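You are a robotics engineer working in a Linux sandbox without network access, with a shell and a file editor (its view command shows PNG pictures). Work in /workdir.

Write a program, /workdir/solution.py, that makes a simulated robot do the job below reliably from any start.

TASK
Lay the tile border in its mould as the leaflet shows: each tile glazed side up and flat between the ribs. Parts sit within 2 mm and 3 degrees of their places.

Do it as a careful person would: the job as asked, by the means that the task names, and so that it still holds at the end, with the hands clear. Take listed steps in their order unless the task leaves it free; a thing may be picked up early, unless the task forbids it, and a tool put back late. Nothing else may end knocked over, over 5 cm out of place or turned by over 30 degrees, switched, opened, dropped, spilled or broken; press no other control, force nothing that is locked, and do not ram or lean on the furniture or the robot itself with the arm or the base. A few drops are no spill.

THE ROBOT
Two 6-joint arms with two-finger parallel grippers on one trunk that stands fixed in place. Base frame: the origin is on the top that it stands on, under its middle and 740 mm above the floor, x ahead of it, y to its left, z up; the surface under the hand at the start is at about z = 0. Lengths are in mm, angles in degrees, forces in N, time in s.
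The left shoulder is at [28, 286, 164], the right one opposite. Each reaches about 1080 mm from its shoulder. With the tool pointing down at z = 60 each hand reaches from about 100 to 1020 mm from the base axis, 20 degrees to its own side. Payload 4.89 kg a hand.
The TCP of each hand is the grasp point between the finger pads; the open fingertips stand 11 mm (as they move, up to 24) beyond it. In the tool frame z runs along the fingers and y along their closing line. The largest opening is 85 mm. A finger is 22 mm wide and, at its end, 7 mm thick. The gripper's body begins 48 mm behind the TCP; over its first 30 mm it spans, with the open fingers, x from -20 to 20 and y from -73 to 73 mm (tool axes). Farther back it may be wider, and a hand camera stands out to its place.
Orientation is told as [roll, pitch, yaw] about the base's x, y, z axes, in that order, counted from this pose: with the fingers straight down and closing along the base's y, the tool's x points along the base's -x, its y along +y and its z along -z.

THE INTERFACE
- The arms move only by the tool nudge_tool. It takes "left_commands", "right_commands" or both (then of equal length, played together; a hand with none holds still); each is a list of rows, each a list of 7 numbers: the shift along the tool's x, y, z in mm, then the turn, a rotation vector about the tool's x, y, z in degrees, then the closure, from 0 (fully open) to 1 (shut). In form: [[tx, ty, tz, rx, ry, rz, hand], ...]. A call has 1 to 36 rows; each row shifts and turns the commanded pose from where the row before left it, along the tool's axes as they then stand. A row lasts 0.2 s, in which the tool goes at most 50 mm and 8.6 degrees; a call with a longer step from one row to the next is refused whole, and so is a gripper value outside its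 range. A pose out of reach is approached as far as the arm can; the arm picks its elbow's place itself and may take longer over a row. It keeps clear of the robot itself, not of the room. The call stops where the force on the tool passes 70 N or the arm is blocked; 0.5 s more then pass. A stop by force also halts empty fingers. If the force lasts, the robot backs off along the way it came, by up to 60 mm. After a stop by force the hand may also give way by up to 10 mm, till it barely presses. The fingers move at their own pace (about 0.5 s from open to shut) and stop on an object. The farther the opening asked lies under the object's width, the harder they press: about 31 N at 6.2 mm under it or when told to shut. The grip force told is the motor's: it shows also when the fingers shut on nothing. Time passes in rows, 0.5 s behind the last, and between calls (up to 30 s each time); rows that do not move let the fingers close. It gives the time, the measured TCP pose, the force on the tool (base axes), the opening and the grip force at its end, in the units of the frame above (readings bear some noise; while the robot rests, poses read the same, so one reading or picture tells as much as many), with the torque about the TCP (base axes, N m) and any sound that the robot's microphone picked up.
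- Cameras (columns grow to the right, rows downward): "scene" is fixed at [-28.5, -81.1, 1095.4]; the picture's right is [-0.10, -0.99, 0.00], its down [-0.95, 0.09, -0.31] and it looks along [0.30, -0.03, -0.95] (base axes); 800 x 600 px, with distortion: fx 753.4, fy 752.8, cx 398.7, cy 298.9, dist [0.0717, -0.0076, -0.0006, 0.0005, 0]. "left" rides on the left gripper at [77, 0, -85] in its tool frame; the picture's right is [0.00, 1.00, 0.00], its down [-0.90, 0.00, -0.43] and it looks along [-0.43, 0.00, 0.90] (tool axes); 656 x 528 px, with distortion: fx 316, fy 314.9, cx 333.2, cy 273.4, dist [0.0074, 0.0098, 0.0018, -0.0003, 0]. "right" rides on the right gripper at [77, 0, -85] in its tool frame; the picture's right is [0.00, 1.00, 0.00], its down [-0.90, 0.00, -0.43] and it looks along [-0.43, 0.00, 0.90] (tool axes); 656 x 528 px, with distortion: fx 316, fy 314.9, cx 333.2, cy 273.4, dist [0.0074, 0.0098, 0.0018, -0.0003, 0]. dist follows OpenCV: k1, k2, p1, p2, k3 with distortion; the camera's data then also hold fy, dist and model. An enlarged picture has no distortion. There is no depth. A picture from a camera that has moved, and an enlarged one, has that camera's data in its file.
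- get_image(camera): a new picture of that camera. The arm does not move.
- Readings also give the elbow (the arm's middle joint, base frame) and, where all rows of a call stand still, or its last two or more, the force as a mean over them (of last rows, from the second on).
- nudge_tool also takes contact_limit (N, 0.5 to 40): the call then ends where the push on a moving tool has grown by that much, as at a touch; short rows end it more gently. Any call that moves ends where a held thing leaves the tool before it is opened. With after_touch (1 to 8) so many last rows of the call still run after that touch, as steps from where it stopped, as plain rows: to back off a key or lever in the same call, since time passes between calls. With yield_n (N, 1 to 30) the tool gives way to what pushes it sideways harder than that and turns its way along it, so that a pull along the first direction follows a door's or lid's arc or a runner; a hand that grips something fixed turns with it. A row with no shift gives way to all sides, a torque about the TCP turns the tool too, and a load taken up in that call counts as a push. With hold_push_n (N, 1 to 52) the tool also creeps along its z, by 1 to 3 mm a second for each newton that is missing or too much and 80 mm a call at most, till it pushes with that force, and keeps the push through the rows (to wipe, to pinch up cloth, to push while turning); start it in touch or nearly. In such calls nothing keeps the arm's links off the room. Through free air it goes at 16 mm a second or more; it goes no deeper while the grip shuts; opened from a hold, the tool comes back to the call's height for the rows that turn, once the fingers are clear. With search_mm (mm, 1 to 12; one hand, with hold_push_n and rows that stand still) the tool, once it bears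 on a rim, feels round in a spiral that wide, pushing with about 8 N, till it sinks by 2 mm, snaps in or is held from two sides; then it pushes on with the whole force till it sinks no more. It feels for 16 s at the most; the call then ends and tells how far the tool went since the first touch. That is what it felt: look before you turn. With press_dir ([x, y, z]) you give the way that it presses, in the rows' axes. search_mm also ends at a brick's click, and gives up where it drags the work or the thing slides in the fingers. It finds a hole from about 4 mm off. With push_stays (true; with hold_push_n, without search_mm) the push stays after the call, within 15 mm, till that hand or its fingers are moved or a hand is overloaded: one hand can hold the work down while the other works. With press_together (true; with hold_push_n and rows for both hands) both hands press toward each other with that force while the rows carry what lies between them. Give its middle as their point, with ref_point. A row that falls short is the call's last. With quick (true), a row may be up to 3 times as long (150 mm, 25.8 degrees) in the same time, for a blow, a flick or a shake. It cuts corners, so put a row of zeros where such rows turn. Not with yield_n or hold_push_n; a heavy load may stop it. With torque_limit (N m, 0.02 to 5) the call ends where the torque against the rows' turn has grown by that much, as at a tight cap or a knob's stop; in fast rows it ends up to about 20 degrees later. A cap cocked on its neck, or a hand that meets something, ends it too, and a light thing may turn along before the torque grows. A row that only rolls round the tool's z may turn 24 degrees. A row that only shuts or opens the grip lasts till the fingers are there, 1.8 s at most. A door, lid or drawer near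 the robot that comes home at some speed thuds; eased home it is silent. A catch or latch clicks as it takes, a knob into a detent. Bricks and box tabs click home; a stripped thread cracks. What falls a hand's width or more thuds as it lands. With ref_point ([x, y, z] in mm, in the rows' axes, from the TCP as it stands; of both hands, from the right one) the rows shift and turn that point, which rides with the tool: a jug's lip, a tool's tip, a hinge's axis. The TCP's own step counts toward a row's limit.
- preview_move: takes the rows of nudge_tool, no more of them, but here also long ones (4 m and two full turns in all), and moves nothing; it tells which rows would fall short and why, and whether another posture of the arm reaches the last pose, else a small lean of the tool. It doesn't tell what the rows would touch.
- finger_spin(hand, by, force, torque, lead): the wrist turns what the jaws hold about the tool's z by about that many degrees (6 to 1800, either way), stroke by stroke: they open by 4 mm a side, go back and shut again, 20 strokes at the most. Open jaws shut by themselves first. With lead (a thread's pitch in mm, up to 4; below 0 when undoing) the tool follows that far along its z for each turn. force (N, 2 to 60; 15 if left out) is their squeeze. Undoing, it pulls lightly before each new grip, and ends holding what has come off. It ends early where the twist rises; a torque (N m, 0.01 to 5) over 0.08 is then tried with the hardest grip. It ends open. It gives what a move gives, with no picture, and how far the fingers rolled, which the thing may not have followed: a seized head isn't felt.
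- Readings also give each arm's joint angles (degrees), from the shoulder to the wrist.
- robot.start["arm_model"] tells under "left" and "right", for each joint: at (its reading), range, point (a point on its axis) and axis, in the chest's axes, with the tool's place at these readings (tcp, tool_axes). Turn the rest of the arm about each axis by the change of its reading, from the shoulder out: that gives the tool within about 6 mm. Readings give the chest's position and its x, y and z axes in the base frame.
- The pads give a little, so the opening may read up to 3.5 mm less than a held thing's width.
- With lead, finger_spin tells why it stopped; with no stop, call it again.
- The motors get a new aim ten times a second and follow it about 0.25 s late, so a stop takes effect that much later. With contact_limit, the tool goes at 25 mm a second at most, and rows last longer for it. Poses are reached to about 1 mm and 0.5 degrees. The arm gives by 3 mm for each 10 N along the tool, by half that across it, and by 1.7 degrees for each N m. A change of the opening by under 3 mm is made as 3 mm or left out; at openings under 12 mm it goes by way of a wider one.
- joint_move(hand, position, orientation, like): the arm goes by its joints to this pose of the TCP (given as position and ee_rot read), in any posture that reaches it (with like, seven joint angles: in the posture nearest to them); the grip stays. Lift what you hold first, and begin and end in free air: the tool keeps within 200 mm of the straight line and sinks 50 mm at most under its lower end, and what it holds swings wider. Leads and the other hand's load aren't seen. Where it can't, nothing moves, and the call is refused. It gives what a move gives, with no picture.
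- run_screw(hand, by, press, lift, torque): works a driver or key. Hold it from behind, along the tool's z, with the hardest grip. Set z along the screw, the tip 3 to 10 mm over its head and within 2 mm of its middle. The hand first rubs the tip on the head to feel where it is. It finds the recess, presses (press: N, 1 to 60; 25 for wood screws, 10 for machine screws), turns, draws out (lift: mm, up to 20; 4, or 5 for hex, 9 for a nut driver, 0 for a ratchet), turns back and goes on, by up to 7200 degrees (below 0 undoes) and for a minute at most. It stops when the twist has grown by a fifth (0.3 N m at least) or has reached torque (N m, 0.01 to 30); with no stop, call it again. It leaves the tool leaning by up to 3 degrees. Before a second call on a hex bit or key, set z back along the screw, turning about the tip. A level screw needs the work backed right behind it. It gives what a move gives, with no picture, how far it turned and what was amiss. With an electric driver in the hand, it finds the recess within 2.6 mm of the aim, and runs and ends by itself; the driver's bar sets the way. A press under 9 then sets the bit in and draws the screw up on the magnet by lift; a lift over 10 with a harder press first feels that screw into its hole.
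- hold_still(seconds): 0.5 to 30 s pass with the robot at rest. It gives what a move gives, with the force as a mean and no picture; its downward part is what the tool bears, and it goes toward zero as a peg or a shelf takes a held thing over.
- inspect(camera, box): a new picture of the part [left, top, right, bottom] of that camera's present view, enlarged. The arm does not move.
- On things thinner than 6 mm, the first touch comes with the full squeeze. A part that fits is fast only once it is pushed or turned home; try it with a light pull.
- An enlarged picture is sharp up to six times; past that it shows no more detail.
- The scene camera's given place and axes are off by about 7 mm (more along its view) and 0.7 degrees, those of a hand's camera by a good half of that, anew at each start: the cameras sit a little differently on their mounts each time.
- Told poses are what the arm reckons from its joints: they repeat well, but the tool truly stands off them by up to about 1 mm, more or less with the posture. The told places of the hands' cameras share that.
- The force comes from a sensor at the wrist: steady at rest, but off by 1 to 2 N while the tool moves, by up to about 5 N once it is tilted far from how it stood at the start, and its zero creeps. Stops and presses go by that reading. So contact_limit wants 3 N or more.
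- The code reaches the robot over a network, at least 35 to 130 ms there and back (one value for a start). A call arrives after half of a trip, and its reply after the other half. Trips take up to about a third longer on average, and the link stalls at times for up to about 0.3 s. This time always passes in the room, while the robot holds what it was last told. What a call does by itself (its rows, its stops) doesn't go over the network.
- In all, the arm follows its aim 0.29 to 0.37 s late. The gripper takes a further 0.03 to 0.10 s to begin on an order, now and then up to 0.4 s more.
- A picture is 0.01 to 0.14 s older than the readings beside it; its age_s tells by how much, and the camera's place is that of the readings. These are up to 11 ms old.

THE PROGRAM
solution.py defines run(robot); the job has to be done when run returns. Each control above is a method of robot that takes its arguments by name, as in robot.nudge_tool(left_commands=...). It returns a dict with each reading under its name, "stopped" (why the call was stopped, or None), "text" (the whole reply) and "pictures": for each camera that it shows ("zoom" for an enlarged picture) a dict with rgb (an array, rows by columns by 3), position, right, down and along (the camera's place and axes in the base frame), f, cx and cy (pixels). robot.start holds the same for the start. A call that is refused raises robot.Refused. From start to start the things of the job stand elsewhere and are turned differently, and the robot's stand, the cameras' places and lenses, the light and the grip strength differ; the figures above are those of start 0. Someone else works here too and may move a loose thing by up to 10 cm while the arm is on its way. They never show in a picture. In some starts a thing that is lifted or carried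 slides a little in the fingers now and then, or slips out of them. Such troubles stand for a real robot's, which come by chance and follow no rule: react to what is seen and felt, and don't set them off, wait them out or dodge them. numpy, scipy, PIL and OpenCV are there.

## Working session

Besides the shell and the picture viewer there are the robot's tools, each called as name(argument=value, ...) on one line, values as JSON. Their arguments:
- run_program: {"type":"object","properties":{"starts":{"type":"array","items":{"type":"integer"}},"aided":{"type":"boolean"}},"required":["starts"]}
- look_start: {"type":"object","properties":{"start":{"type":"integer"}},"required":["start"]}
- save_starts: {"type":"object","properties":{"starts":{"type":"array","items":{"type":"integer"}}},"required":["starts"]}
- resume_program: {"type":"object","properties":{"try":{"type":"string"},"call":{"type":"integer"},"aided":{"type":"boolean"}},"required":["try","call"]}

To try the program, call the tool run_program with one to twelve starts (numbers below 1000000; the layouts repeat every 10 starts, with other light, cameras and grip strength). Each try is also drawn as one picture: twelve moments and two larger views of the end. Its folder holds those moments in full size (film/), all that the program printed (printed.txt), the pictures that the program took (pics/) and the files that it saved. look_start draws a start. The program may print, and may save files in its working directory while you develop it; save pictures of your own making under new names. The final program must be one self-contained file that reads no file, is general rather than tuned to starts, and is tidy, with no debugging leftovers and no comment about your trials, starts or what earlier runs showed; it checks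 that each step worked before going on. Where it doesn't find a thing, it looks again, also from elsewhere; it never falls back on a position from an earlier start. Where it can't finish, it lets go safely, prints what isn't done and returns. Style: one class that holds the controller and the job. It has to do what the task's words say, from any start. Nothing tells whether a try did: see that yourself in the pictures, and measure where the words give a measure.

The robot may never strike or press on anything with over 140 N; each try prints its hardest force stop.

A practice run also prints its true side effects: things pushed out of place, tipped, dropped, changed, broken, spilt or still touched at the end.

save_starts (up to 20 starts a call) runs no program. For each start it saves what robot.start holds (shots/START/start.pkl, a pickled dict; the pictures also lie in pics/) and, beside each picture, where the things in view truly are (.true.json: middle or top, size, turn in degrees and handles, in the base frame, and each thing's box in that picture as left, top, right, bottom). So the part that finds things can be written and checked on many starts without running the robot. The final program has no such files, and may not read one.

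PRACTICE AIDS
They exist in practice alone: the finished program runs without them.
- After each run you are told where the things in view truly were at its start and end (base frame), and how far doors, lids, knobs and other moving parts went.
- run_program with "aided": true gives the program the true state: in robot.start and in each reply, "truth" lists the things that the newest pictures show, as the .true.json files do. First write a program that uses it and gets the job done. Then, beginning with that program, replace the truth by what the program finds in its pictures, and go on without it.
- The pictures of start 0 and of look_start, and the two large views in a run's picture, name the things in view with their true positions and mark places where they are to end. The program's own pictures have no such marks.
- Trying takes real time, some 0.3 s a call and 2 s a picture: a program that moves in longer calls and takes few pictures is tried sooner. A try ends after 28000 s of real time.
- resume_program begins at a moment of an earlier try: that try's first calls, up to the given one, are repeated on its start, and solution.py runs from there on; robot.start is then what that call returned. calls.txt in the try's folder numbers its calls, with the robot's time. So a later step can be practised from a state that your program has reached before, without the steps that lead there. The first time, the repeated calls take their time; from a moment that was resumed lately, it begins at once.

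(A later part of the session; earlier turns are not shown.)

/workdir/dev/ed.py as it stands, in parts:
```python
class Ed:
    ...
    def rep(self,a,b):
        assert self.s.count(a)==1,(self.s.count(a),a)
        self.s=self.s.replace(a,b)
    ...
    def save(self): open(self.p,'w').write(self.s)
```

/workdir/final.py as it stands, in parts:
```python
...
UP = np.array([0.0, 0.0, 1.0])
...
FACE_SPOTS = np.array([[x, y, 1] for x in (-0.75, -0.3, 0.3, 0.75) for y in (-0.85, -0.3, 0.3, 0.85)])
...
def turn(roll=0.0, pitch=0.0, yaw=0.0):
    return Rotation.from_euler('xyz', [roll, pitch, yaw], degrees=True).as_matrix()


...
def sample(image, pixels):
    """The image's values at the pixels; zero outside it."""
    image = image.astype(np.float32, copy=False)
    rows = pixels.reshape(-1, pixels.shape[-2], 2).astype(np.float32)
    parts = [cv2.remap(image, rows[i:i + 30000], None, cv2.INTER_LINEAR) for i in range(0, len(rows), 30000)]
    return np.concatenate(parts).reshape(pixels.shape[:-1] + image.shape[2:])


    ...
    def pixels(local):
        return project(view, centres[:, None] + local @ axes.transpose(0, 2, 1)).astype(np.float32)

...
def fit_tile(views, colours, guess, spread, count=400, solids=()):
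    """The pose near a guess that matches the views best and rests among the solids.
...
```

```bash
cd /workdir && sed -n 800,1147p final.py
```

```text
        self.scan(hand, self.mould[:2] + [15, hand.side * 215], 330, any_pose)

    def outline_mat(self):
        """The mat reaches a little beyond the mould and the kit that lie on it."""
        axes = turn(yaw=self.mould[3])
        points = np.vstack([corners(box) for box in [self.plate()] + self.loose]) @ axes
        self.mat = Record(centre=axes @ (points.min(0) + points.max(0)) / 2 * (1 - UP), axes=axes,
                          size=np.r_[np.ptp(points, axis=0)[:2] + 24, 2 * MAT])

    def search(self, point=None):
        """Look for the missing tiles: first about a point, then farther and farther around the mould."""
        places = [] if point is None else [(point[:2], 220), (point[:2], 300)]
        places += [(self.mould[:2] + offset, 300) for offset in ([0, 0], [0, 230], [0, -230], [130, 150], [130, -150],
                                                                 [40, 380], [40, -380])]
        for place, distance in places:
            if self.missing():
                self.scan(self.hands_by_nearness(place)[0], place, distance, True)

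    def free_spots(self, tile):
        """Places on the mat to set a tile down, the roomy and near ones first."""
        grid = itertools.product(*(np.arange(-half, half, 8) for half in self.mat.size[:2] / 2 - 38), [MAT + THICKNESS / 2])
        spots = self.mat.centre + np.array(list(grid)) @ self.mat.axes.T
        room = clearance(spots, self.obstacles(tile))
        merit = np.minimum(room, 52) - 0.06 * np.linalg.norm(spots - tile.centre, axis=1)
        merit -= sum(np.maximum(285 - np.linalg.norm(spots[:, :2] - hand.base[:2], axis=1), 0) for hand in self.hands)
        chosen = []
        for spot in spots[np.argsort(-merit)]:
            if len(chosen) < 6 and all(apart(spot, other) > 25 for other in chosen):
                chosen.append(spot)
        return chosen

    # ------------------------------------------------------------ planning grips

    def has_room(self, pose, grip, obstacles, ground):
        """Whether the hand can come in open, along its fingers, and shut at this pose."""
        wide = hand_outline(grip.opening)
        local = np.vstack([hand_outline(grip.width), hand_outline((grip.width + grip.opening) / 2)]
                          + [wide - back * UP for back in (0, 8, 16, 30)])
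        points = pose[:3] + local @ tool_axes(pose).T
        return points[:, 2].min() > ground + 1.2 and clearance(points, obstacles).min() > 1.0

    def grip_pose(self, tile, grip):
        return pose_of(tile.centre + tile.axes @ grip.offset, tile.axes @ grip.axes)

    def strain(self, hand, pose):
        """How awkward a pose is: the wrist near the arm's base, the camera turned far round."""
        wrist = apart(backed(pose, WRIST_LENGTH), hand.base)
        return 3 * max(WRIST_NEAREST + 8 - wrist, 0) + 0.04 * abs(pose[5] - 70) + 0.5 * max(abs(pose[5]) - 115, 0)

    def grips(self, hand, tile):
        """The grips for which there is room, each as deep as it can be. A square one can lay the tile."""
        obstacles = [box for box in self.obstacles(tile) if apart(box.centre, tile.centre) < 300]
        ground = min(MAT, corners(tile)[:, 2].min() + 0.5)
        grips = []
        for axis, sign in itertools.product((1, 0), (1, -1)):
            closing, width = sign * tile.axes[:, axis], tile.size[axis]
            if abs(closing[2]) > 0.7:
                continue
            plumb = closing * closing[2] - UP
            plumb /= np.linalg.norm(plumb)
            ways = [Rotation.from_rotvec(lean * closing, degrees=True).apply(plumb) for lean in (15, -15, 25, -25, 35, -35, 50, -50)]
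            for way in ways + ([] if tilt(tile) < 3 else [plumb]) + ([-tile.axes[:, 2]] if tilt(tile) < 55 else []):
                axes = np.stack([np.cross(closing, way), closing, way], 1)
                aligned = way @ tile.axes[:, 2] < -0.9999
                for depth, aside, play in itertools.product((3, 2, 1, 0, -1, -2), (0, 6, -6), (17, 9)):
                    grip = Record(axes=tile.axes.T @ axes, width=width, opening=width + play, depth=depth,
                                  offset=tile.axes.T @ axes @ [aside, 0, depth - tip_reach(width)],
                                  square=aligned and width == LENGTH and aside == 0 and depth >= 0)
                    pose = self.grip_pose(tile, grip)
                    if self.has_room(pose, grip, obstacles, ground):
                        grip.cost = (self.strain(hand, pose) + 0.3 * np.degrees(np.arccos(min(-way[2], 1))) + 3 * (3 - depth)
                                     + abs(aside) + 3 * (play < 17) + 4 * (width < LENGTH) - 40 * grip.square)
                        grips.append(grip)
                        break
        return sorted(grips, key=lambda grip: grip.cost)

    def can_work_at(self, hand, pose):
        """Whether the hand reaches a pose from above with something to spare."""
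        inward = hand.base[:2] - pose[:2]
        spare = pose + np.r_[7 * inward / np.linalg.norm(inward), -4, 0, 0, 0]
        return (apart(backed(pose, WRIST_LENGTH), hand.base) > WRIST_NEAREST - 15
                and self.reachable(hand, self.way_to(hand, backed(pose, STANDOFF)) + [pose, spare]))

    def laying_yaw(self, hand, cell):
        """The yaw at which the hand reaches a cell, best with its camera over the empty cells, or None."""
        for yaw in (wrap(self.mould[3] + 180), wrap(self.mould[3])):
            if self.can_work_at(hand, upright(self.in_cell(cell).centre, LAID_TOP + 14, yaw)):
                return yaw
        return None

    def landing(self, hand, tile, grip):
        """Where a tile in this grip can be set down flat, or at least a quarter turn nearer to flat."""
        faces = [np.eye(3)]
        if tilt(tile) > 120:
            faces += [Rotation.from_rotvec(quarter * grip.axes[:, 1], degrees=True).as_matrix() for quarter in (90, -90)]
        obstacles, now, options = self.obstacles(tile), self.grip_pose(tile, grip), []
        for face, spot, twist in itertools.product(faces, self.free_spots(tile), (0, 45, -45, 90, -90)):
            axes = turn(yaw=wrap(now[5] + twist) - pose_of(spot, face @ grip.axes)[5]) @ face
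            rest = Record(centre=np.r_[spot[:2], MAT + abs(axes[2]) @ tile.size / 2], axes=axes, size=tile.size, glaze=tile.glaze)
            pose = self.grip_pose(rest, grip)
            if (tool_axes(pose)[2, 2] < -0.4 and clearance(corners(rest), obstacles).min() > 4
                    and self.has_room(pose, grip, obstacles, MAT - 3)):
                options.append((self.strain(hand, pose) + 0.3 * len(options) + 0.03 * abs(twist), pose, rest))
        options.sort(key=lambda option: option[0])
        return next(((pose, rest) for _, pose, rest in options[:6] if self.can_work_at(hand, pose)), None)

    # ------------------------------------------------------------ handling tiles

    def refind(self, tile, point=None):
        """Give up what was known of a tile's place and look for it."""
        self.forget(tile)
        self.search(tile.centre if point is None else point)

    def let_go(self, hand, opening):
        self.set_jaws(hand, opening)
        hand.holding = False

    def pick(self, hand, tile, grip):
        """Check a tile from close by and grip it. Give where its middle is in the tool's frame, or None."""
        if not self.go(hand, backed(self.grip_pose(tile, grip), STANDOFF), grip.opening):
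            return None
        view = self.look(hand, CLOSE_UP)
        same = [corners(other) for other in self.laid() if other.glaze == tile.glaze]
        colour = view.glaze[tile.glaze] * np.where(cover(view, same) & ~cover(view, [corners(tile)]), 0.3, 1).astype(np.float32)
        fit = fit_tile([view], [colour], tile, (8, 8, 0, 0, 0, 10))
        moved = apart(fit.centre, tile.centre)
        if fit.edge < 0.33 or fit.score < 0.55 or moved > 7.5:
            self.refind(tile)
            return None
        tile.centre, tile.axes = fit.centre, fit.axes
        if moved > 4:
            return None
        pose = self.grip_pose(tile, grip)
        self.move(hand, [backed(pose, 30)])
        self.ease_in(hand, pose, 8)
        if np.linalg.norm((self.pose(hand) - pose)[:3]) < 2.5:
            self.set_jaws(hand, grip.width - 9)
            hand.holding = abs(self.gap(hand) - grip.width) < 3
            if hand.holding:
                self.forget(tile)
                now = self.pose(hand)
                return (tile.centre - now[:3]) @ tool_axes(now) * [1, 0, 1]
            self.let_go(hand, grip.opening)
        self.move(hand, [backed(hand.aim, STANDOFF)])
        self.refind(tile)
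        return None

    def carry(self, hand, tile, grip, goal, over):
        """Carry the held tile low, just clear of all else, to above a goal; look for it if it slips out."""
        level = max([CARRY_LEVEL] + [corners(other)[:, 2].max() + 7 for other in self.loose])
        start = hand.aim
        lifted = at_height(start, start[2] + max(level - corners(tile)[:, 2].min(), 15))
        above = at_height(goal, goal[2] + level - over)
        if tilt(tile) > 10:
            lifted[2] += 8
        self.move(hand, [lifted] + self.way_to(Record(aim=lifted, base=hand.base), above, 0), step=30)
        if self.gap(hand) > grip.width - 4:
            return True
        hand.holding = False
        here = self.pose(hand)[:2]
        self.search(here + (start[:2] - here) * min(1, 45 / max(apart(start, here), 1)))
        return False

    def set_down(self, hand, tile, grip, pose, rest):
        if self.carry(hand, tile, grip, pose, MAT):
            self.feel(hand, [at_height(pose, pose[2] - 12)])
            self.let_go(hand, grip.opening)
            self.move(hand, [backed(hand.aim, STANDOFF)])
            self.loose.append(rest)

    def shift(self, tile):
        """Move a tile that can't be laid from where it lies to a free spot; tell whether that could be tried."""
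        for hand in self.hands_by_nearness(tile.centre):
            self.use(hand)
            for grip in self.grips(hand, tile)[:20]:
                landing = self.can_work_at(hand, self.grip_pose(tile, grip)) and self.landing(hand, tile, grip)
                if landing:
                    if self.pick(hand, tile, grip) is not None:
                        self.set_down(hand, tile, grip, *landing)
                    return True
        return False

    def track_mould(self, view, held=()):
        """Bring the mould's pose up to date from a near view; tell whether it is still about there."""
        sight = view.sight & ~cover(view, [corners(tile) for tile in self.laid() + self.loose + list(held)], 2)
        fit = fit_mould(view, self.mould, self.cuts, sight, (4, 2, 1.2), [0.5, 0.5, 3, 3])
        if fit.matched.sum() >= 6 and fit.share > 0.5:
            self.mould = np.r_[fit.mould[:2], FLOOR, fit.mould[3]]
        return fit.seen.sum() < 10 or fit.share > 0.35

    def see_held(self, hand, view, tile, offset):
        """The held tile as the view shows it, or None if it doesn't sit squarely in the jaws any more."""
        axes = tool_axes(view.pose)
        held = Record(centre=view.pose[:3] + axes @ offset, axes=axes @ DOWN, size=tile.size, glaze=tile.glaze)
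        whole = Record(**{**vars(view), 'sight': view.frame, 'slopes': {}})
        fit = fit_tile([whole], [view.glaze[tile.glaze] * view.sight], held, (8, 8, 8, 0, 0, 0))
        forward, sideways, down = (fit.centre - held.centre) @ axes
        # The depth is poorly seen, so a shift forward counts as the slide down that would look the same.
        slide = down + forward * (offset[2] - CAMERA[2]) / CAMERA[0]
        if fit.edge < 0.35 or fit.colour < 0.2 or not -4.5 < slide < 9:
            return None
        if fit.colour > 0.75 and abs(sideways) < 2:
            hand.jaw_offsets.append(sideways)
        held.centre = held.centre + axes @ [0, np.median(hand.jaw_offsets or [0]), max(slide, 0)]
        return held

    def lay(self, hand, tile, grip, cell, yaw):
        """Take a tile with a square grip and put it into its cell."""
        offset = self.pick(hand, tile, grip)
        if offset is None:
            return
        home = self.in_cell(cell)
        if not self.carry(hand, tile, grip, upright(home.centre, home.centre[2] + offset[2], yaw), FLOOR):
            return
        view = self.look(hand)
        held = self.see_held(hand, view, tile, offset)
        in_place = held is None or self.track_mould(view, [held])
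        if held is None or not in_place:
            self.set_down(hand, tile, grip, *(self.landing(hand, tile, grip) or (self.grip_pose(tile, grip), tile)))
            if not in_place:
                self.refind_mould(hand)
            return
        home = self.in_cell(cell)
        pose = upright(view.pose[:3] + home.centre - held.centre, home.centre[2] + offset[2],
                       yaw + wrap(self.mould[3] - yaw, 180))
        self.ease_in(hand, backed(pose, -2), 16, 13)
        self.let_go(hand, LENGTH + 8)
        self.seat(hand, cell, home, pose[5])

    def refind_mould(self, hand):
        mould = self.sight_mould(hand)
        if mould is not None:
            self.mould = mould

    def seat(self, hand, cell, tile, yaw):
        """Press a tile home, sliding it there from where it lies and rubbing it in if it rests on a rib."""
        home = self.in_cell(cell)
        top = corners(tile)[:, 2].max() + tip_reach(PRESS_OPENING)
        over = upright(tile.centre, top + 8, yaw + wrap(heading(tile) - self.mould[3], 90 if cell.size[0] == LENGTH else 180))
        self.move(hand, self.way_to(hand, over, top + 8 if apart(hand.aim, over) < 5 else TRAVEL_HEIGHT))
        self.set_jaws(hand, PRESS_OPENING)
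        height = self.touch(hand, at_height(over, LAID_TOP + tip_reach(PRESS_OPENING) - 5))
        for radius in (3, 5):
            if height is None or height < LAID_TOP + 1.3:
                break
            middle = upright(home.centre, hand.aim[2], yaw)
            rub = [middle + np.r_[turn(yaw=yaw + angle)[:, 0] * radius, 0, 0, 0] for angle in (0, 180, 90, 270, 45, 225, 135, 315)]
            self.move(hand, [middle] + rub + [middle] * 3, step=3.5, hold_push_n=5)
            height = self.pose(hand)[2] - tip_reach(PRESS_OPENING)
        self.move(hand, [backed(hand.aim, 10)])
        self.go(hand, upright(home.centre, TRAVEL_HEIGHT, yaw), 66)
        cell.laid = height is not None and abs(height - LAID_TOP) < 1.3 and glaze_share(self.look(hand, CLOSE_UP), home) > 0.5
        if not cell.laid:
            self.search(home.centre)

    def try_cell(self, cell):
        """One step toward filling a cell: lay its tile, or bring it to where it can be laid from."""
        home = self.in_cell(cell)
        tiles = [tile for tile in self.loose if kind(tile) == kind(cell)]
        if not tiles:
            self.search()
            return
        # A tile that is in the way on the mould goes first, then the one that is easiest to reach.
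        tile = min(tiles, key=lambda tile: (clearance(corners(tile), [self.plate()]).min() > 10 and tile.centre[2] < FLOOR,
                                            -min(apart(tile.centre, hand.base) for hand in self.hands)))
        off = apart(tile.centre, home.centre)
        for hand in self.hands_by_nearness(tile.centre):
            self.use(hand)
            yaw = self.laying_yaw(hand, cell)
            if yaw is None:
                continue
            if off < 6 and tile.centre[2] < LAID_TOP and abs(wrap(heading(tile) - self.mould[3], 90)) < 8 and tilt(tile) < 14:
                self.forget(tile)
                return self.seat(hand, cell, tile, yaw)
            for grip in self.grips(hand, tile):
                if grip.square and self.can_work_at(hand, self.grip_pose(tile, grip)):
                    return self.lay(hand, tile, grip, cell, yaw)
            if self.shift(tile):
                return
            if off < 45:
                self.forget(tile)
                return self.seat(hand, cell, tile, yaw)
        self.refind(tile)

    def check_border(self):
        """Look at the whole border; a cell that doesn't show its tile counts as empty again."""
        views = self.look_around(self.active, self.mould, 260)
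        for cell in self.cells:
            if cell.laid and views:
                cell.laid = max(glaze_share(view, self.in_cell(cell)) for view in views) > 0.5

    # ------------------------------------------------------------ the whole job

    def prepare(self):
        """Learn the mould, the pattern and the kit; give what stands in the way, if anything."""
        for hand in self.hands:
            self.move(hand, self.way_to(hand, upright([400, hand.side * 330], 330, 0), 340))
        for hand in self.hands:
            for attempt in range(3):
                mould = self.sight_mould(hand) if attempt or self.mould is None else self.mould
                if mould is not None and self.calibrate_hand(hand, mould):
                    break
            else:
                return 'the mould was not found'
        if not self.read_leaflet():
            return 'the leaflet could not be read'
        for hand in self.hands:
            self.survey(hand)
        self.outline_mat()
        self.search()
        return None

    def work(self):
        trouble = self.prepare()
        if trouble:
            return trouble
        for _ in range(3):
            for cell in self.cells:
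                for _ in range(8):
                    if not cell.laid:
                        self.try_cell(cell)
            self.check_border()
            if all(cell.laid for cell in self.cells):
                return None
        return 'some tiles could not be laid'

    def finish(self, trouble):
        """Set down what is still held, take the hands away and tell what isn't done."""
        for hand in self.hands:
            if hand.holding:
                self.feel(hand, [at_height(hand.aim, MAT + 15)])
                self.let_go(hand, self.gap(hand) + 10)
        if self.active:
            self.park(self.active)
        if trouble:
            print('Not done:', trouble)
        for cell in self.cells:
            if not cell.laid:
                print(f'Not laid: the {cell.glaze or "unknown"} tile at u = {cell.u:.0f} mm, v = {cell.v:.0f} mm')


def run(robot):
    layer = TileLayer(robot)
    try:
        trouble = layer.work()
    except robot.Refused as refusal:
        trouble = f'a call was refused ({refusal})'
    layer.finish(trouble)
```

```bash
cd /workdir && cat dev/suffix.py dev/chaos.py dev/ed.py dev/ld.py dev/a4.py; ls runs; nproc
```

```text
# ======== dev only
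import pickle, time, traceback
np.set_printoptions(precision=1, suppress=True, linewidth=200)
_LOG = []; _OUT = []; _TRUTH = [None]
def say(*a): _OUT.append(' '.join(str(x) for x in a))
def _t(t): return f"{t.glaze}{int(t.size[0])} {t.centre} yaw {heading(t):.1f} tilt {tilt(t):.1f}" + (f" e{t.edge:.2f} c{t.colour:.2f}" if hasattr(t,'edge') else '')
def _s(x):
    if isinstance(x, Record):
        if hasattr(x, 'side'): return x.name
        if hasattr(x, 'centre') and hasattr(x,'glaze'): return _t(x)
        if hasattr(x, 'u'): return f'cell({x.glaze},{x.u},{x.v})'
        if hasattr(x, 'square'): return f'grip(w{x.width} d{x.depth} op{x.opening} sq{x.square})'
        if hasattr(x, 'share'): return f'fit({x.mould} {x.share:.2f} n{x.seen.sum()})'
        return 'rec'
    if isinstance(x, (list, tuple)): return '[' + ', '.join(_s(y) for y in x) + ']'
    if isinstance(x, np.ndarray) and x.size > 12: return 'arr'
    if isinstance(x, float): return f'{x:.2f}'
    return str(x)
def _trace(name, before=True):
    f = getattr(TileLayer, name)
    def g(self, *a, **k):
        if before: say('>', name, *[_s(x) for x in a], 't', self.reading['time_s'])
        r = f(self, *a, **k)
        if r is not None or not before: say('<', name, _s(r))
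        return r
    setattr(TileLayer, name, g)
for _n in 'try_cell pick lay seat shift set_down refind scan calibrate_hand sight_mould read_leaflet check_border'.split(): _trace(_n)
for _n in 'touch carry see_held'.split(): _trace(_n, False)
_move = TileLayer.move
def _m(self, hand, way, opening=None, step=40, **o):
    r = _move(self, hand, way, opening, step, **o); L = self.reading
    say('   mv', hand.name[0], way[-1], 'err', self.pose(hand) - way[-1], 'op', self.gap(hand), 'F', L[hand.name + '_contact_force'], list(o.values()) or '', (L['stopped'] or '')[30:75])
    return r
TileLayer.move = _m
_mv = make_view
def make_view(picture, pose, opening, hand, arms):
    _LOG.append(dict(arms=arms, truth=_TRUTH[0], picture=dict(picture), pose=pose.copy(), opening=opening, hand=Record(**{k: (v.copy() if hasattr(v, 'copy') else v) for k, v in vars(hand).items()}), line=len(_OUT)))
    say('   pic', len(_LOG) - 1); v = _mv(picture, pose, opening, hand, arms); v.index = len(_LOG) - 1
    return v
_ft = find_tiles
_FINDS = []
def find_tiles(views, *a):
    t = time.time(); _FINDS.append(pickle.dumps(([v.index for v in views], a))); r = _ft(views, *a)
    say('   find', len(_FINDS) - 1, [(g, int(w)) for g, w in a[0]], f'{time.time()-t:.1f}s'); [say('      ', _t(x)) for x in r]
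    if _TRUTH[0] and a[-1]:
        for t in _TRUTH[0]:
            if any(t['name'] == ('square ' if w > 30 else 'narrow ') + g + ' tile' for g, w in a[0]) and all(np.linalg.norm(k.centre - t['centre']) > 3 for k in a[3]): say('       TRUE', {k: v for k, v in t.items() if k not in ('box', 'size', 'handles')})
    return r
_fit = fit_tile
def fit_tile(views, colours, guess, *a):
    r = _fit(views, colours, guess, *a)
    if len(views) == 1: say('   fit', _t(r), 'd', r.centre - guess.centre)
    return r
_fm = fit_mould
def fit_mould(view, mould, cuts, sight, reaches, st):
    r = _fm(view, mould, cuts, sight, reaches, st)
    if reaches[0] < 9: say('   mould', _s(r), 'd', r.mould - mould)
    return r
_cal = calibrate
def calibrate(*a):
    r = _cal(*a); say('   cal', len(a[0]), _s(r)); return r
_gs = glaze_share
def glaze_share(v, t):
    r = _gs(v, t)
    if r < 0.9: say('   share', t.glaze, round(r, 2))
    return r
class _Proxy:
    def __init__(self, robot): self._r = robot; self.n = 0; self.start = robot.start; self.Refused = robot.Refused
    def __getattr__(self, name):
        f = getattr(self._r, name)
        def g(**k):
            self.n += 1; r = f(**k)
            if 'pictures' in r and r.get('truth'): _TRUTH[0] = r['truth']
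            return r
        return g
_STATES = {}
_tc = TileLayer.try_cell
def _tc2(self, cell):
    _STATES[self.robot.n] = pickle.dumps({k: v for k, v in vars(self).items() if k not in ('robot', 'reading')}); say('# call', self.robot.n)
    return _tc(self, cell)
TileLayer.try_cell = _tc2
_run = run
def run(robot):
    t = time.time(); robot = _Proxy(robot)
    try: _run(robot)
    except Exception: print(traceback.format_exc()[-1500:])
    finally:
        open('trace.txt', 'w').write('\n'.join(_OUT)); pickle.dump((_LOG, _FINDS), open('log.pkl', 'wb')); pickle.dump(_STATES, open('states.pkl', 'wb'))
        print('scans', sum(l.startswith('> scan') for l in _OUT), 'seats', sum(l.startswith('> seat') for l in _OUT), 'shifts', sum(l.startswith('> shift') for l in _OUT), 'lost', sum(l.startswith('< carry False') for l in _OUT), 'real', round(time.time() - t), 'cpu', round(time.process_time()))

# ======== dev only: induced troubles
import os
_C = Record(rng=None, count={}, cell=None, mode=None)
_P = dict(drop=0.35, tumble=0.08, offset=0.25)
_tc3 = TileLayer.try_cell
def _tc4(self, cell):
    if _C.rng is None: _C.rng = np.random.default_rng(int(abs(self.mould[0] * 1e4)) % 100000)
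    _C.cell = (cell.u, cell.v); _C.mode = None
    if _C.count.get(_C.cell, 0) < 1:
        x = _C.rng.random()
        for name, p in _P.items():
            if x < p: _C.mode = name; break
            x -= p
    return _tc3(self, cell)
TileLayer.try_cell = _tc4
def _used(what):
    _C.count[_C.cell] = _C.count.get(_C.cell, 0) + 1; _C.mode = None; say('!!! CHAOS', what)
_m2 = TileLayer.move
def _m3(self, hand, way, opening=None, step=40, **o):
    if step == 30 and hand.holding and _C.mode in ('drop', 'tumble'):
        shut = hand.opening; a, b = way[0], way[-1]
        if apart(a, b) > 90:
            if _C.mode == 'drop':
                f = _C.rng.uniform(0.3, 1.0); p = a + (b - a) * f; _used(f'drop at {p}')
                rows = self.rows(hand, [a, p], 30, 8); n = len(rows)
                hand.aim = p; hand.opening = shut + 20
                rows += self.rows(hand, [a + (b - a) * min(1, f + 45 / apart(a, b))], 25, 8)
                self.reading = self.robot.nudge_tool(**{hand.name + '_commands': rows[:36]}); hand.aim = self.pose(hand)
            else:
                p = a.copy(); p[2] += 5; p[:2] = a[:2] + (b - a)[:2] * 0.15; ang = _C.rng.uniform(55, 68); _used(f'tumble at {p} {ang}')
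                q = p.copy(); q[4] = ang; q[:3] += 18 * (tool_axes(p)[:, 2] - tool_axes(q)[:, 2]) + 8 * UP
                _m2(self, hand, [a, p, q]); _m2(self, hand, [hand.aim], shut + 20); _m2(self, hand, [at_height(hand.aim, 90), at_height(p, 100)])
            _m2(self, hand, [at_height(hand.aim, hand.aim[2] + 15)]); _m2(self, hand, [hand.aim], shut)
            return False
    return _m2(self, hand, way, opening, step, **o)
TileLayer.move = _m3
_sh = TileLayer.see_held
def _sh2(self, hand, view, tile, offset):
    r = _sh(self, hand, view, tile, offset)
    if r is not None and _C.mode == 'offset':
        a = _C.rng.uniform(0, 6.28); d = _C.rng.uniform(2.5, 5) * np.array([np.cos(a), np.sin(a), 0]); _used(f'offset {-d}'); r.centre = r.centre + d
    return r
TileLayer.see_held = _sh2
class Ed:
    def __init__(self,p='final.py'): self.p=p; self.s=open(p).read()
    def rep(self,a,b):
        assert self.s.count(a)==1,(self.s.count(a),a)
        self.s=self.s.replace(a,b)
    def between(self,a,b,new):
        assert self.s.count(a)==1,(self.s.count(a),a)
        i=self.s.index(a); j=self.s.index(b,i+1); self.s=self.s[:i]+new+self.s[j:]
    def save(self): open(self.p,'w').write(self.s)
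import sys, pickle, time; sys.path.insert(0,'.')
import numpy as np, cv2
import final as F
from final import *
import showlog
np.set_printoptions(precision=2, suppress=True, linewidth=200)
def load(run):
    import glob
    p=glob.glob(f'runs/{run}*')[0]
    return pickle.load(open(p+'/log.pkl','rb'))
def vw(q): return make_view(q['picture'],q['pose'],q['opening'],q['hand'],q.get('arms',np.array([[0,0,5000.]])))
def draw(v,tiles=(),name='',crop=None,mould=None,cuts=ALL_CUTS,at=None,mask=False):
    im=np.ascontiguousarray((255*(v.rgb/255).clip(0,1)**0.7).astype(np.uint8))
    if mask: im[~v.sight]//=2
    for t in tiles:
        P=project(v,corners(t))
        for i in range(8):
            for b in (1,2,4):
                if i<i^b and (i|i^b)&1: cv2.line(im,tuple((P[i]*8).astype(int)),tuple((P[i^b]*8).astype(int)),(0,255,255) if i&1 else (255,0,255),1,cv2.LINE_AA,3)
    if mould is not None:
        for p in rib_outline(v,mould,rib_spots(cuts))[0]: cv2.circle(im,tuple((p*8).astype(int)),8,(255,0,0),-1,cv2.LINE_AA,3)
    if crop: 
        c=project(v,tiles[0].centre if at is None else np.array(at,float)); im=cv2.getRectSubPix(im,(crop,crop),(float(c[0]),float(c[1])))
    return dict(rgb=im,name=name)
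from ld import *
def redo(run,k):
    L,FN=load(run); ids,a=pickle.loads(FN[k]); a=list(a)
    if len(a[4])==1:
        p=a[4][0]; a[4]=[Record(centre=-50*UP,axes=np.eye(3),size=np.array([4000.,4000,100])),p,Record(centre=p.centre*(1-UP),axes=p.axes,size=np.array([640.,250,18]))]
    t=time.time(); r=find_tiles([vw(L[i]) for i in ids],*a)
    print(run,k,ids,f'{time.time()-t:.1f}s')
    for x in r: print('   ',x.glaze,x.size[0],x.centre,f'yaw {heading(x):.1f} tilt {tilt(x):.1f} e{x.edge:.2f} c{x.colour:.2f} s{x.score:.2f}')
    return [vw(L[i]) for i in ids],r
if __name__=='__main__':
    out=[]
    for s in sys.argv[1:]:
        run,k=s.split(':'); V,r=redo(run,int(k)); out+=[draw(v,r,s,mask=True) for v in V]
    showlog.show(out,'my/a.png',3,0.8)
002_start0
003_start0
004_start0
005_start0
005_start10
006_start1
006_start2
006_start3
006_start5
006_start7
006_start9
007_start1
008_start1
009_start10
009_start2
009_start5
009_start7
010_start11
010_start13
010_start14
010_start16
010_start18
010_start19
2
```

```bash
cd /workdir && grep -n 'CHAOS' runs/010_start16/trace.txt | head -20; grep -n '294\.' runs/010_start16/trace.txt | head -10; ls runs/010_start16 runs/010_start16/pics | head -30; ls my | head -50
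```

```text
111:!!! CHAOS drop at [295.8 152.   62.4   0.   -0.   89.9]
173:!!! CHAOS offset [ 2.1 -1.8 -0. ]
259:!!! CHAOS offset [ 3.2 -2.4 -0. ]
317:!!! CHAOS drop at [280.  -73.4  62.1   0.   -0.   89.9]
383:!!! CHAOS drop at [266.4 219.   63.9   0.   25.   16.6]
441:!!! CHAOS tumble at [ 190.8 -115.6   67.4    0.     0.    89.4] 65.81531910562728
623:!!! CHAOS offset [-3.3  0.6 -0. ]
701:!!! CHAOS drop at [232.2 -17.3  64.3  -0.    0.   90. ]
973:!!! CHAOS tumble at [294.2 227.2  76.7   0.1   0.   90.8] 58.15167877840971
1288:!!! CHAOS offset [-3.1 -2.9 -0. ]
1321:!!! CHAOS offset [-0.4  4.5 -0. ]
105:   fit yellow49 [353.5 294.4  15. ] yaw -0.0 tilt 0.0 e0.67 c1.00 d [-0.8 -0.7  0. ]
106:   mv l [353.5 294.4  63.2   0.    0.   90. ] err [-0.6  0.6  0.6  0.1 -0.1  0. ] op 66.0 F [0.0, 0.1, 0.8]  
107:   mv l [353.5 294.4  41.2   0.    0.   90. ] err [-0.5  0.8 -0.2  0.1 -0.1  0. ] op 66.0 F [0.2, 0.5, 0.9] [4] 
108:   mv l [353.5 294.4  33.2   0.    0.   90. ] err [ 0.3 -0.  -0.1  0.1 -0.1  0. ] op 66.0 F [0.0, 0.3, 0.7] [4] 
109:   mv l [353.6 294.4  33.2   0.   -0.   90. ] err [ 0.2 -0.   0.2  0.2 -0.2  0. ] op 48.7 F [0.1, 0.2, 1.5]  
948:   fit yellow49 [268.5 294.4  15. ] yaw -89.9 tilt 0.0 e0.65 c1.00 d [-0.6 -1.3  0. ]
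954:> set_down left yellow49 [268.5 294.4  15. ] yaw -89.9 tilt 0.0 e0.73 c0.97 grip(w49.0 d3 op66.0 sqFalse) [305.5 273.4  34.1   0.  -15.   90.8] yellow49 [305.5 272.3  15. ] yaw -89.2 tilt 0.0 t 1098.1
973:!!! CHAOS tumble at [294.2 227.2  76.7   0.1   0.   90.8] 58.15167877840971
976:   mv l [294.2 227.2 100.    0.1   0.   90.8] err [ -0.4  13.8 -22.   -0.1  53.5   0. ] op 60.0 F [0.0, -0.2, 0.8]  
977:   mv l [294.  240.6  93.3   0.   53.1  90.8] err [ -0.2   0.3 -15.2  -0.    0.4   0. ] op 60.0 F [0.2, -0.3, 0.9]  
runs/010_start16:
calls.txt
film
film.png
log.pkl
printed.txt
solution.py
states.pkl
trace.txt
a.png
b.png
c.png
cal.pkl
cal0.pkl
gains.pkl
m_a.png
m_b.png
m_c.pngls: cannot access 'runs/010_start16/pics': No such file or directory
```

```bash
cd /workdir && sed -n 965,1000p runs/010_start16/trace.txt | cut -c1-220; sed -n 1,20p runs/010_start16/calls.txt | cut -c1-200; grep -n '# call' runs/010_start16/trace.txt | sed -n 10,24p
```

```text
   mv l [305.5 272.3  91.2   0.    0.   90.8] err [ 0.1 -0.5  0.4  0.1  0.  -0.1] op 66.0 F [-0.3, 0.3, 1.1]  
   pic 125
   fit yellow49 [305.1 272.6  15. ] yaw -89.1 tilt 0.0 e0.70 c1.00 d [-0.4  0.3  0. ]
   mv l [305.1 272.6  63.2   0.    0.   90.9] err [-0.2  0.1  0.4  0.1  0.   0.3] op 66.0 F [-0.3, 0.1, 1.5]  
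   mv l [305.1 272.6  41.2   0.    0.   90.9] err [ 0.4 -0.   0.   0.   0.   0.3] op 66.0 F [-0.3, 0.4, 1.2] [4] 
   mv l [305.1 272.6  33.2   0.    0.   90.9] err [ 0.   0.5  0.   0.1  0.  -0.2] op 66.0 F [-0.3, 0.5, 1.2] [4] 
   mv l [305.1 272.8  33.2   0.    0.   90.8] err [ 0.   0.3  0.3  0.1  0.  -0.1] op 48.7 F [-0.4, 0.6, 2.3]  
< pick [ 0.5  0.  18.5]
!!! CHAOS tumble at [294.2 227.2  76.7   0.1   0.   90.8] 58.15167877840971
   mv l [293.9 242.5  76.2   0.1  58.2  90.8] err [ 0.  -1.6  0.2 -0.1 -4.7  0. ] op 48.7 F [0.0, -0.3, 0.1]  
   mv l [293.9 241.2  76.3   0.   53.9  90.8] err [ 0.  -0.3  0.1 -0.  -0.4  0. ] op 60.0 F [-0.2, -0.4, 0.6]  
   mv l [294.2 227.2 100.    0.1   0.   90.8] err [ -0.4  13.8 -22.   -0.1  53.5   0. ] op 60.0 F [0.0, -0.2, 0.8]  
   mv l [294.  240.6  93.3   0.   53.1  90.8] err [ -0.2   0.3 -15.2  -0.    0.4   0. ] op 60.0 F [0.2, -0.3, 0.9]  
   mv l [293.9 240.8  78.4   0.   53.3  90.8] err [-0.1  0.2 -0.4 -0.   0.2  0. ] op 40.1 F [0.1, -0.3, 0.6]  
> scan left [305.1 272.9] 220 True t 1120.4
> scan left [305.1 272.9] 300 True t 1120.4
> scan left [258.   20.1] 300 True t 1120.4
> scan left [258.  250.1] 300 True t 1120.4
> scan right [ 258.  -209.9] 300 True t 1120.4
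   mv l [400. 330. 330.   0.   0.   0.] err [-106.1  -89.1 -249.1    0.    53.5   90.8] op 40.1 F [0.1, -0.2, 0.7]  
   mv r [ 261.  -249.6  224.1    0.   -15.    94.5] err [ 0.1  0.1  0.6 -0.1  0.  -0.2] op 85.2 F [-0.1, 0.5, 0.4]  
   pic 126
   mv r [ 290.6 -207.3  225.4    0.     5.     4.5] err [ 0.5  0.   0.3 -0.2  0.1  0. ] op 85.2 F [-0.6, 0.0, 0.9]  
   pic 127
   mv r [ 254.9 -170.2  224.1    0.   -15.   -85.5] err [-0.3  0.2  0.3  0.2  0.2  0.1] op 85.2 F [-0.2, 0.2, 1.3]  
   pic 128
   find 24 [('yellow', 49)] 0.0s
       TRUE {'name': 'square yellow tile', 'centre': [294.0, 208.0, 15.0], 'yaw': -89.0, 'tilt': 0, 'foot_top_z': [9.0, 21.0]}
> scan left [388.  170.1] 300 True t 1136.6
   mv r [ 400. -330.  330.    0.    0.    0.] err [-0.7 -0.5  0.3 -0.2  0.1 -0.1] op 85.2 F [-0.5, 0.8, 0.4]  
> scan right [ 388.  -129.9] 300 True t 1140.2
   mv l [400. 330. 330.   0.   0.   0.] err [-106.1  -89.1 -249.1    0.    53.5   90.8] op 40.1 F [0.3, -0.3, 0.8]  
   mv r [ 391.1 -169.6  224.1    0.   -15.    94.5] err [-0.3  0.5  0.3  0.   0.2 -0. ] op 85.2 F [-0.1, 0.6, 0.1]  
   pic 129
   mv r [ 420.6 -127.3  225.4    0.     5.     4.5] err [0.5 0.1 0.  0.1 0.1 0.2] op 85.2 F [-0.8, 0.7, 1.0]  
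   pic 130
1 2.2 s nudge_tool
2 4.6 s nudge_tool
3 4.7 s preview_move
4 6.9 s nudge_tool
5 7.0 s get_image
6 7.4 s preview_move
7 9.2 s nudge_tool
8 9.2 s get_image
9 9.5 s preview_move
10 12.7 s nudge_tool
11 12.8 s get_image
12 13.6 s preview_move
13 18.9 s nudge_tool
14 19.0 s get_image
15 19.8 s preview_move
16 21.2 s nudge_tool
17 21.2 s get_image
18 22.0 s preview_move
19 24.0 s nudge_tool
20 24.1 s get_image
361:# call 253
370:# call 259
398:# call 282
428:# call 302
458:# call 325
479:# call 408
500:# call 483
521:# call 562
542:# call 637
563:# call 720
584:# call 785
605:# call 850
639:# call 873
670:# call 894
689:# call 911
```

```bash
cd /workdir && cp final.py my/final_v1.py && cat > dev/e20.py <<'EOF'
import sys; sys.path.insert(0,'dev')
from ed import Ed
e=Ed()
# time budget
e.rep("""CLOSE_UP = [170, 130, 498, 394]
""","""CLOSE_UP = [170, 130, 498, 394]
TIME_LIMIT = 3000.0
""")
e.rep("""FACE_SPOTS = np.array([[x, y, 1] for x in (-0.75, -0.3, 0.3, 0.75) for y in (-0.85, -0.3, 0.3, 0.85)])
""","""FACE_SPOTS = np.array([[x, y, 1] for x in (-0.75, -0.3, 0.3, 0.75) for y in (-0.85, -0.3, 0.3, 0.85)])
SIDE_SPOTS = np.array([[1, along, z] for along in (-0.8, -0.3, 0.3, 0.8) for z in (-0.1, 0.6)])
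""")
e.rep("""# The tiles. Their z axis points out of the glazed face.""","""# The tiles. Their z axis points out of the glazed face; the glaze runs most of the way down their sides.""")
e.rep("""    face = sample(seen.colour, pixels(FACE_SPOTS * half * np.where(UP > 0, np.sign(eye), 1)[:, None])).mean(1)
    return (np.average(edge, 1, weight * length), face - np.average(rim, 1, length * (fronts == 1)))
""","""    faces = np.stack([sample(seen.colour, pixels(spots * half * np.where(way > 0, np.sign(eye), 1)[:, None])).mean(1)
                      for spots, way in zip((SIDE_SPOTS, SIDE_SPOTS[:, [1, 0, 2]], FACE_SPOTS), np.eye(3))], 1)
    areas = eye ** 2 / size + 1e-6
    bare = (eye < 0) & (UP > 0)
    glaze = np.average(faces, 1, areas * ~bare) - np.average(faces * bare, 1, areas)
    return np.average(edge, 1, weight * length), glaze - np.average(rim, 1, length * (fronts == 1))
""")
e.rep("""            others = [fit_tile(views, colours, guess, (20, 20, 20, lean, lean, 92), 3000, solids) for lean in (12, 55, 100)]
            fits += [other for other in others if other.score > fits[-1].score + 0.03]
""","""            others = []
            for pitch, lean, spin in ((0, 12, 92), (0, 55, 92), (90, 20, 180)):
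                guess.axes = turn(pitch=pitch)
                others.append(fit_tile(views, colours, guess, (20, 20, 20, lean, lean, spin), 3000, solids))
            fits += [other for other in others if other.score > fits[-1].score + 0.03]
""")
e.save()
EOF
python dev/e20.py && cd dev && cd .. && PYTHONPATH=dev python dev/a4.py 010_start16:6 010_start16:7 010_start16:8 010_start16:9; grep -A3 '   find [6789] ' runs/010_start16/trace.txt | cut -c1-200
```

```text
   find 6 [('green', 23)] 3.9s
       green23 [ 168.6 -154.2   25.4] yaw 13.4 tilt 62.3 e0.43 c0.79
       TRUE {'name': 'narrow green tile', 'centre': [165.0, -154.0, 21.0], 'yaw': -166.0, 'tilt': 90, 'foot_top_z': [9.0, 32.0]}
< carry False
--
   find 7 [('green', 23)] 4.0s
       green23 [ 168.7 -153.4   24.3] yaw 12.5 tilt 66.1 e0.43 c0.81
       TRUE {'name': 'narrow green tile', 'centre': [165.0, -154.0, 21.0], 'yaw': -166.0, 'tilt': 90, 'foot_top_z': [9.0, 32.0]}
# call 408
--
   find 8 [('green', 23)] 4.3s
       green23 [ 168.  -153.7   23. ] yaw 12.6 tilt 62.1 e0.43 c0.78
       TRUE {'name': 'narrow green tile', 'centre': [165.0, -154.0, 21.0], 'yaw': -166.0, 'tilt': 90, 'foot_top_z': [9.0, 32.0]}
# call 483
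--
   find 9 [('green', 23)] 3.6s
       green23 [ 169.1 -153.1   23.9] yaw 13.3 tilt 66.3 e0.43 c0.85
       TRUE {'name': 'narrow green tile', 'centre': [165.0, -154.0, 21.0], 'yaw': -166.0, 'tilt': 90, 'foot_top_z': [9.0, 32.0]}
# call 562Traceback (most recent call last):
  File "/workdir/dev/a4.py", line 1, in <module>
    from ld import *
  File "/workdir/dev/ld.py", line 2, in <module>
    import numpy as np, cv2
ModuleNotFoundError: No module named 'cv2'
```

```bash
cd /workdir && echo $PYTHONPATH; python dev/a4.py 010_start16:6 010_start16:7 010_start16:8 010_start16:9
```

```text
010_start16 6 [58, 59, 60] 4.2s
    green 23.0 [ 165.18 -153.8    19.61] yaw -166.6 tilt 91.2 e0.65 c0.93 s1.21
010_start16 7 [61, 62, 63] 4.1s
    green 23.0 [ 165.27 -153.48   20.72] yaw -166.8 tilt 92.0 e0.63 c0.93 s1.18
010_start16 8 [64, 65, 66] 4.0s
    green 23.0 [ 165.28 -153.53   20.71] yaw -166.7 tilt 93.1 e0.61 c0.93 s1.17
010_start16 9 [67, 68, 69] 4.1s
    green 23.0 [ 165.25 -153.34   20.67] yaw -166.7 tilt 91.6 e0.64 c0.93 s1.20
```

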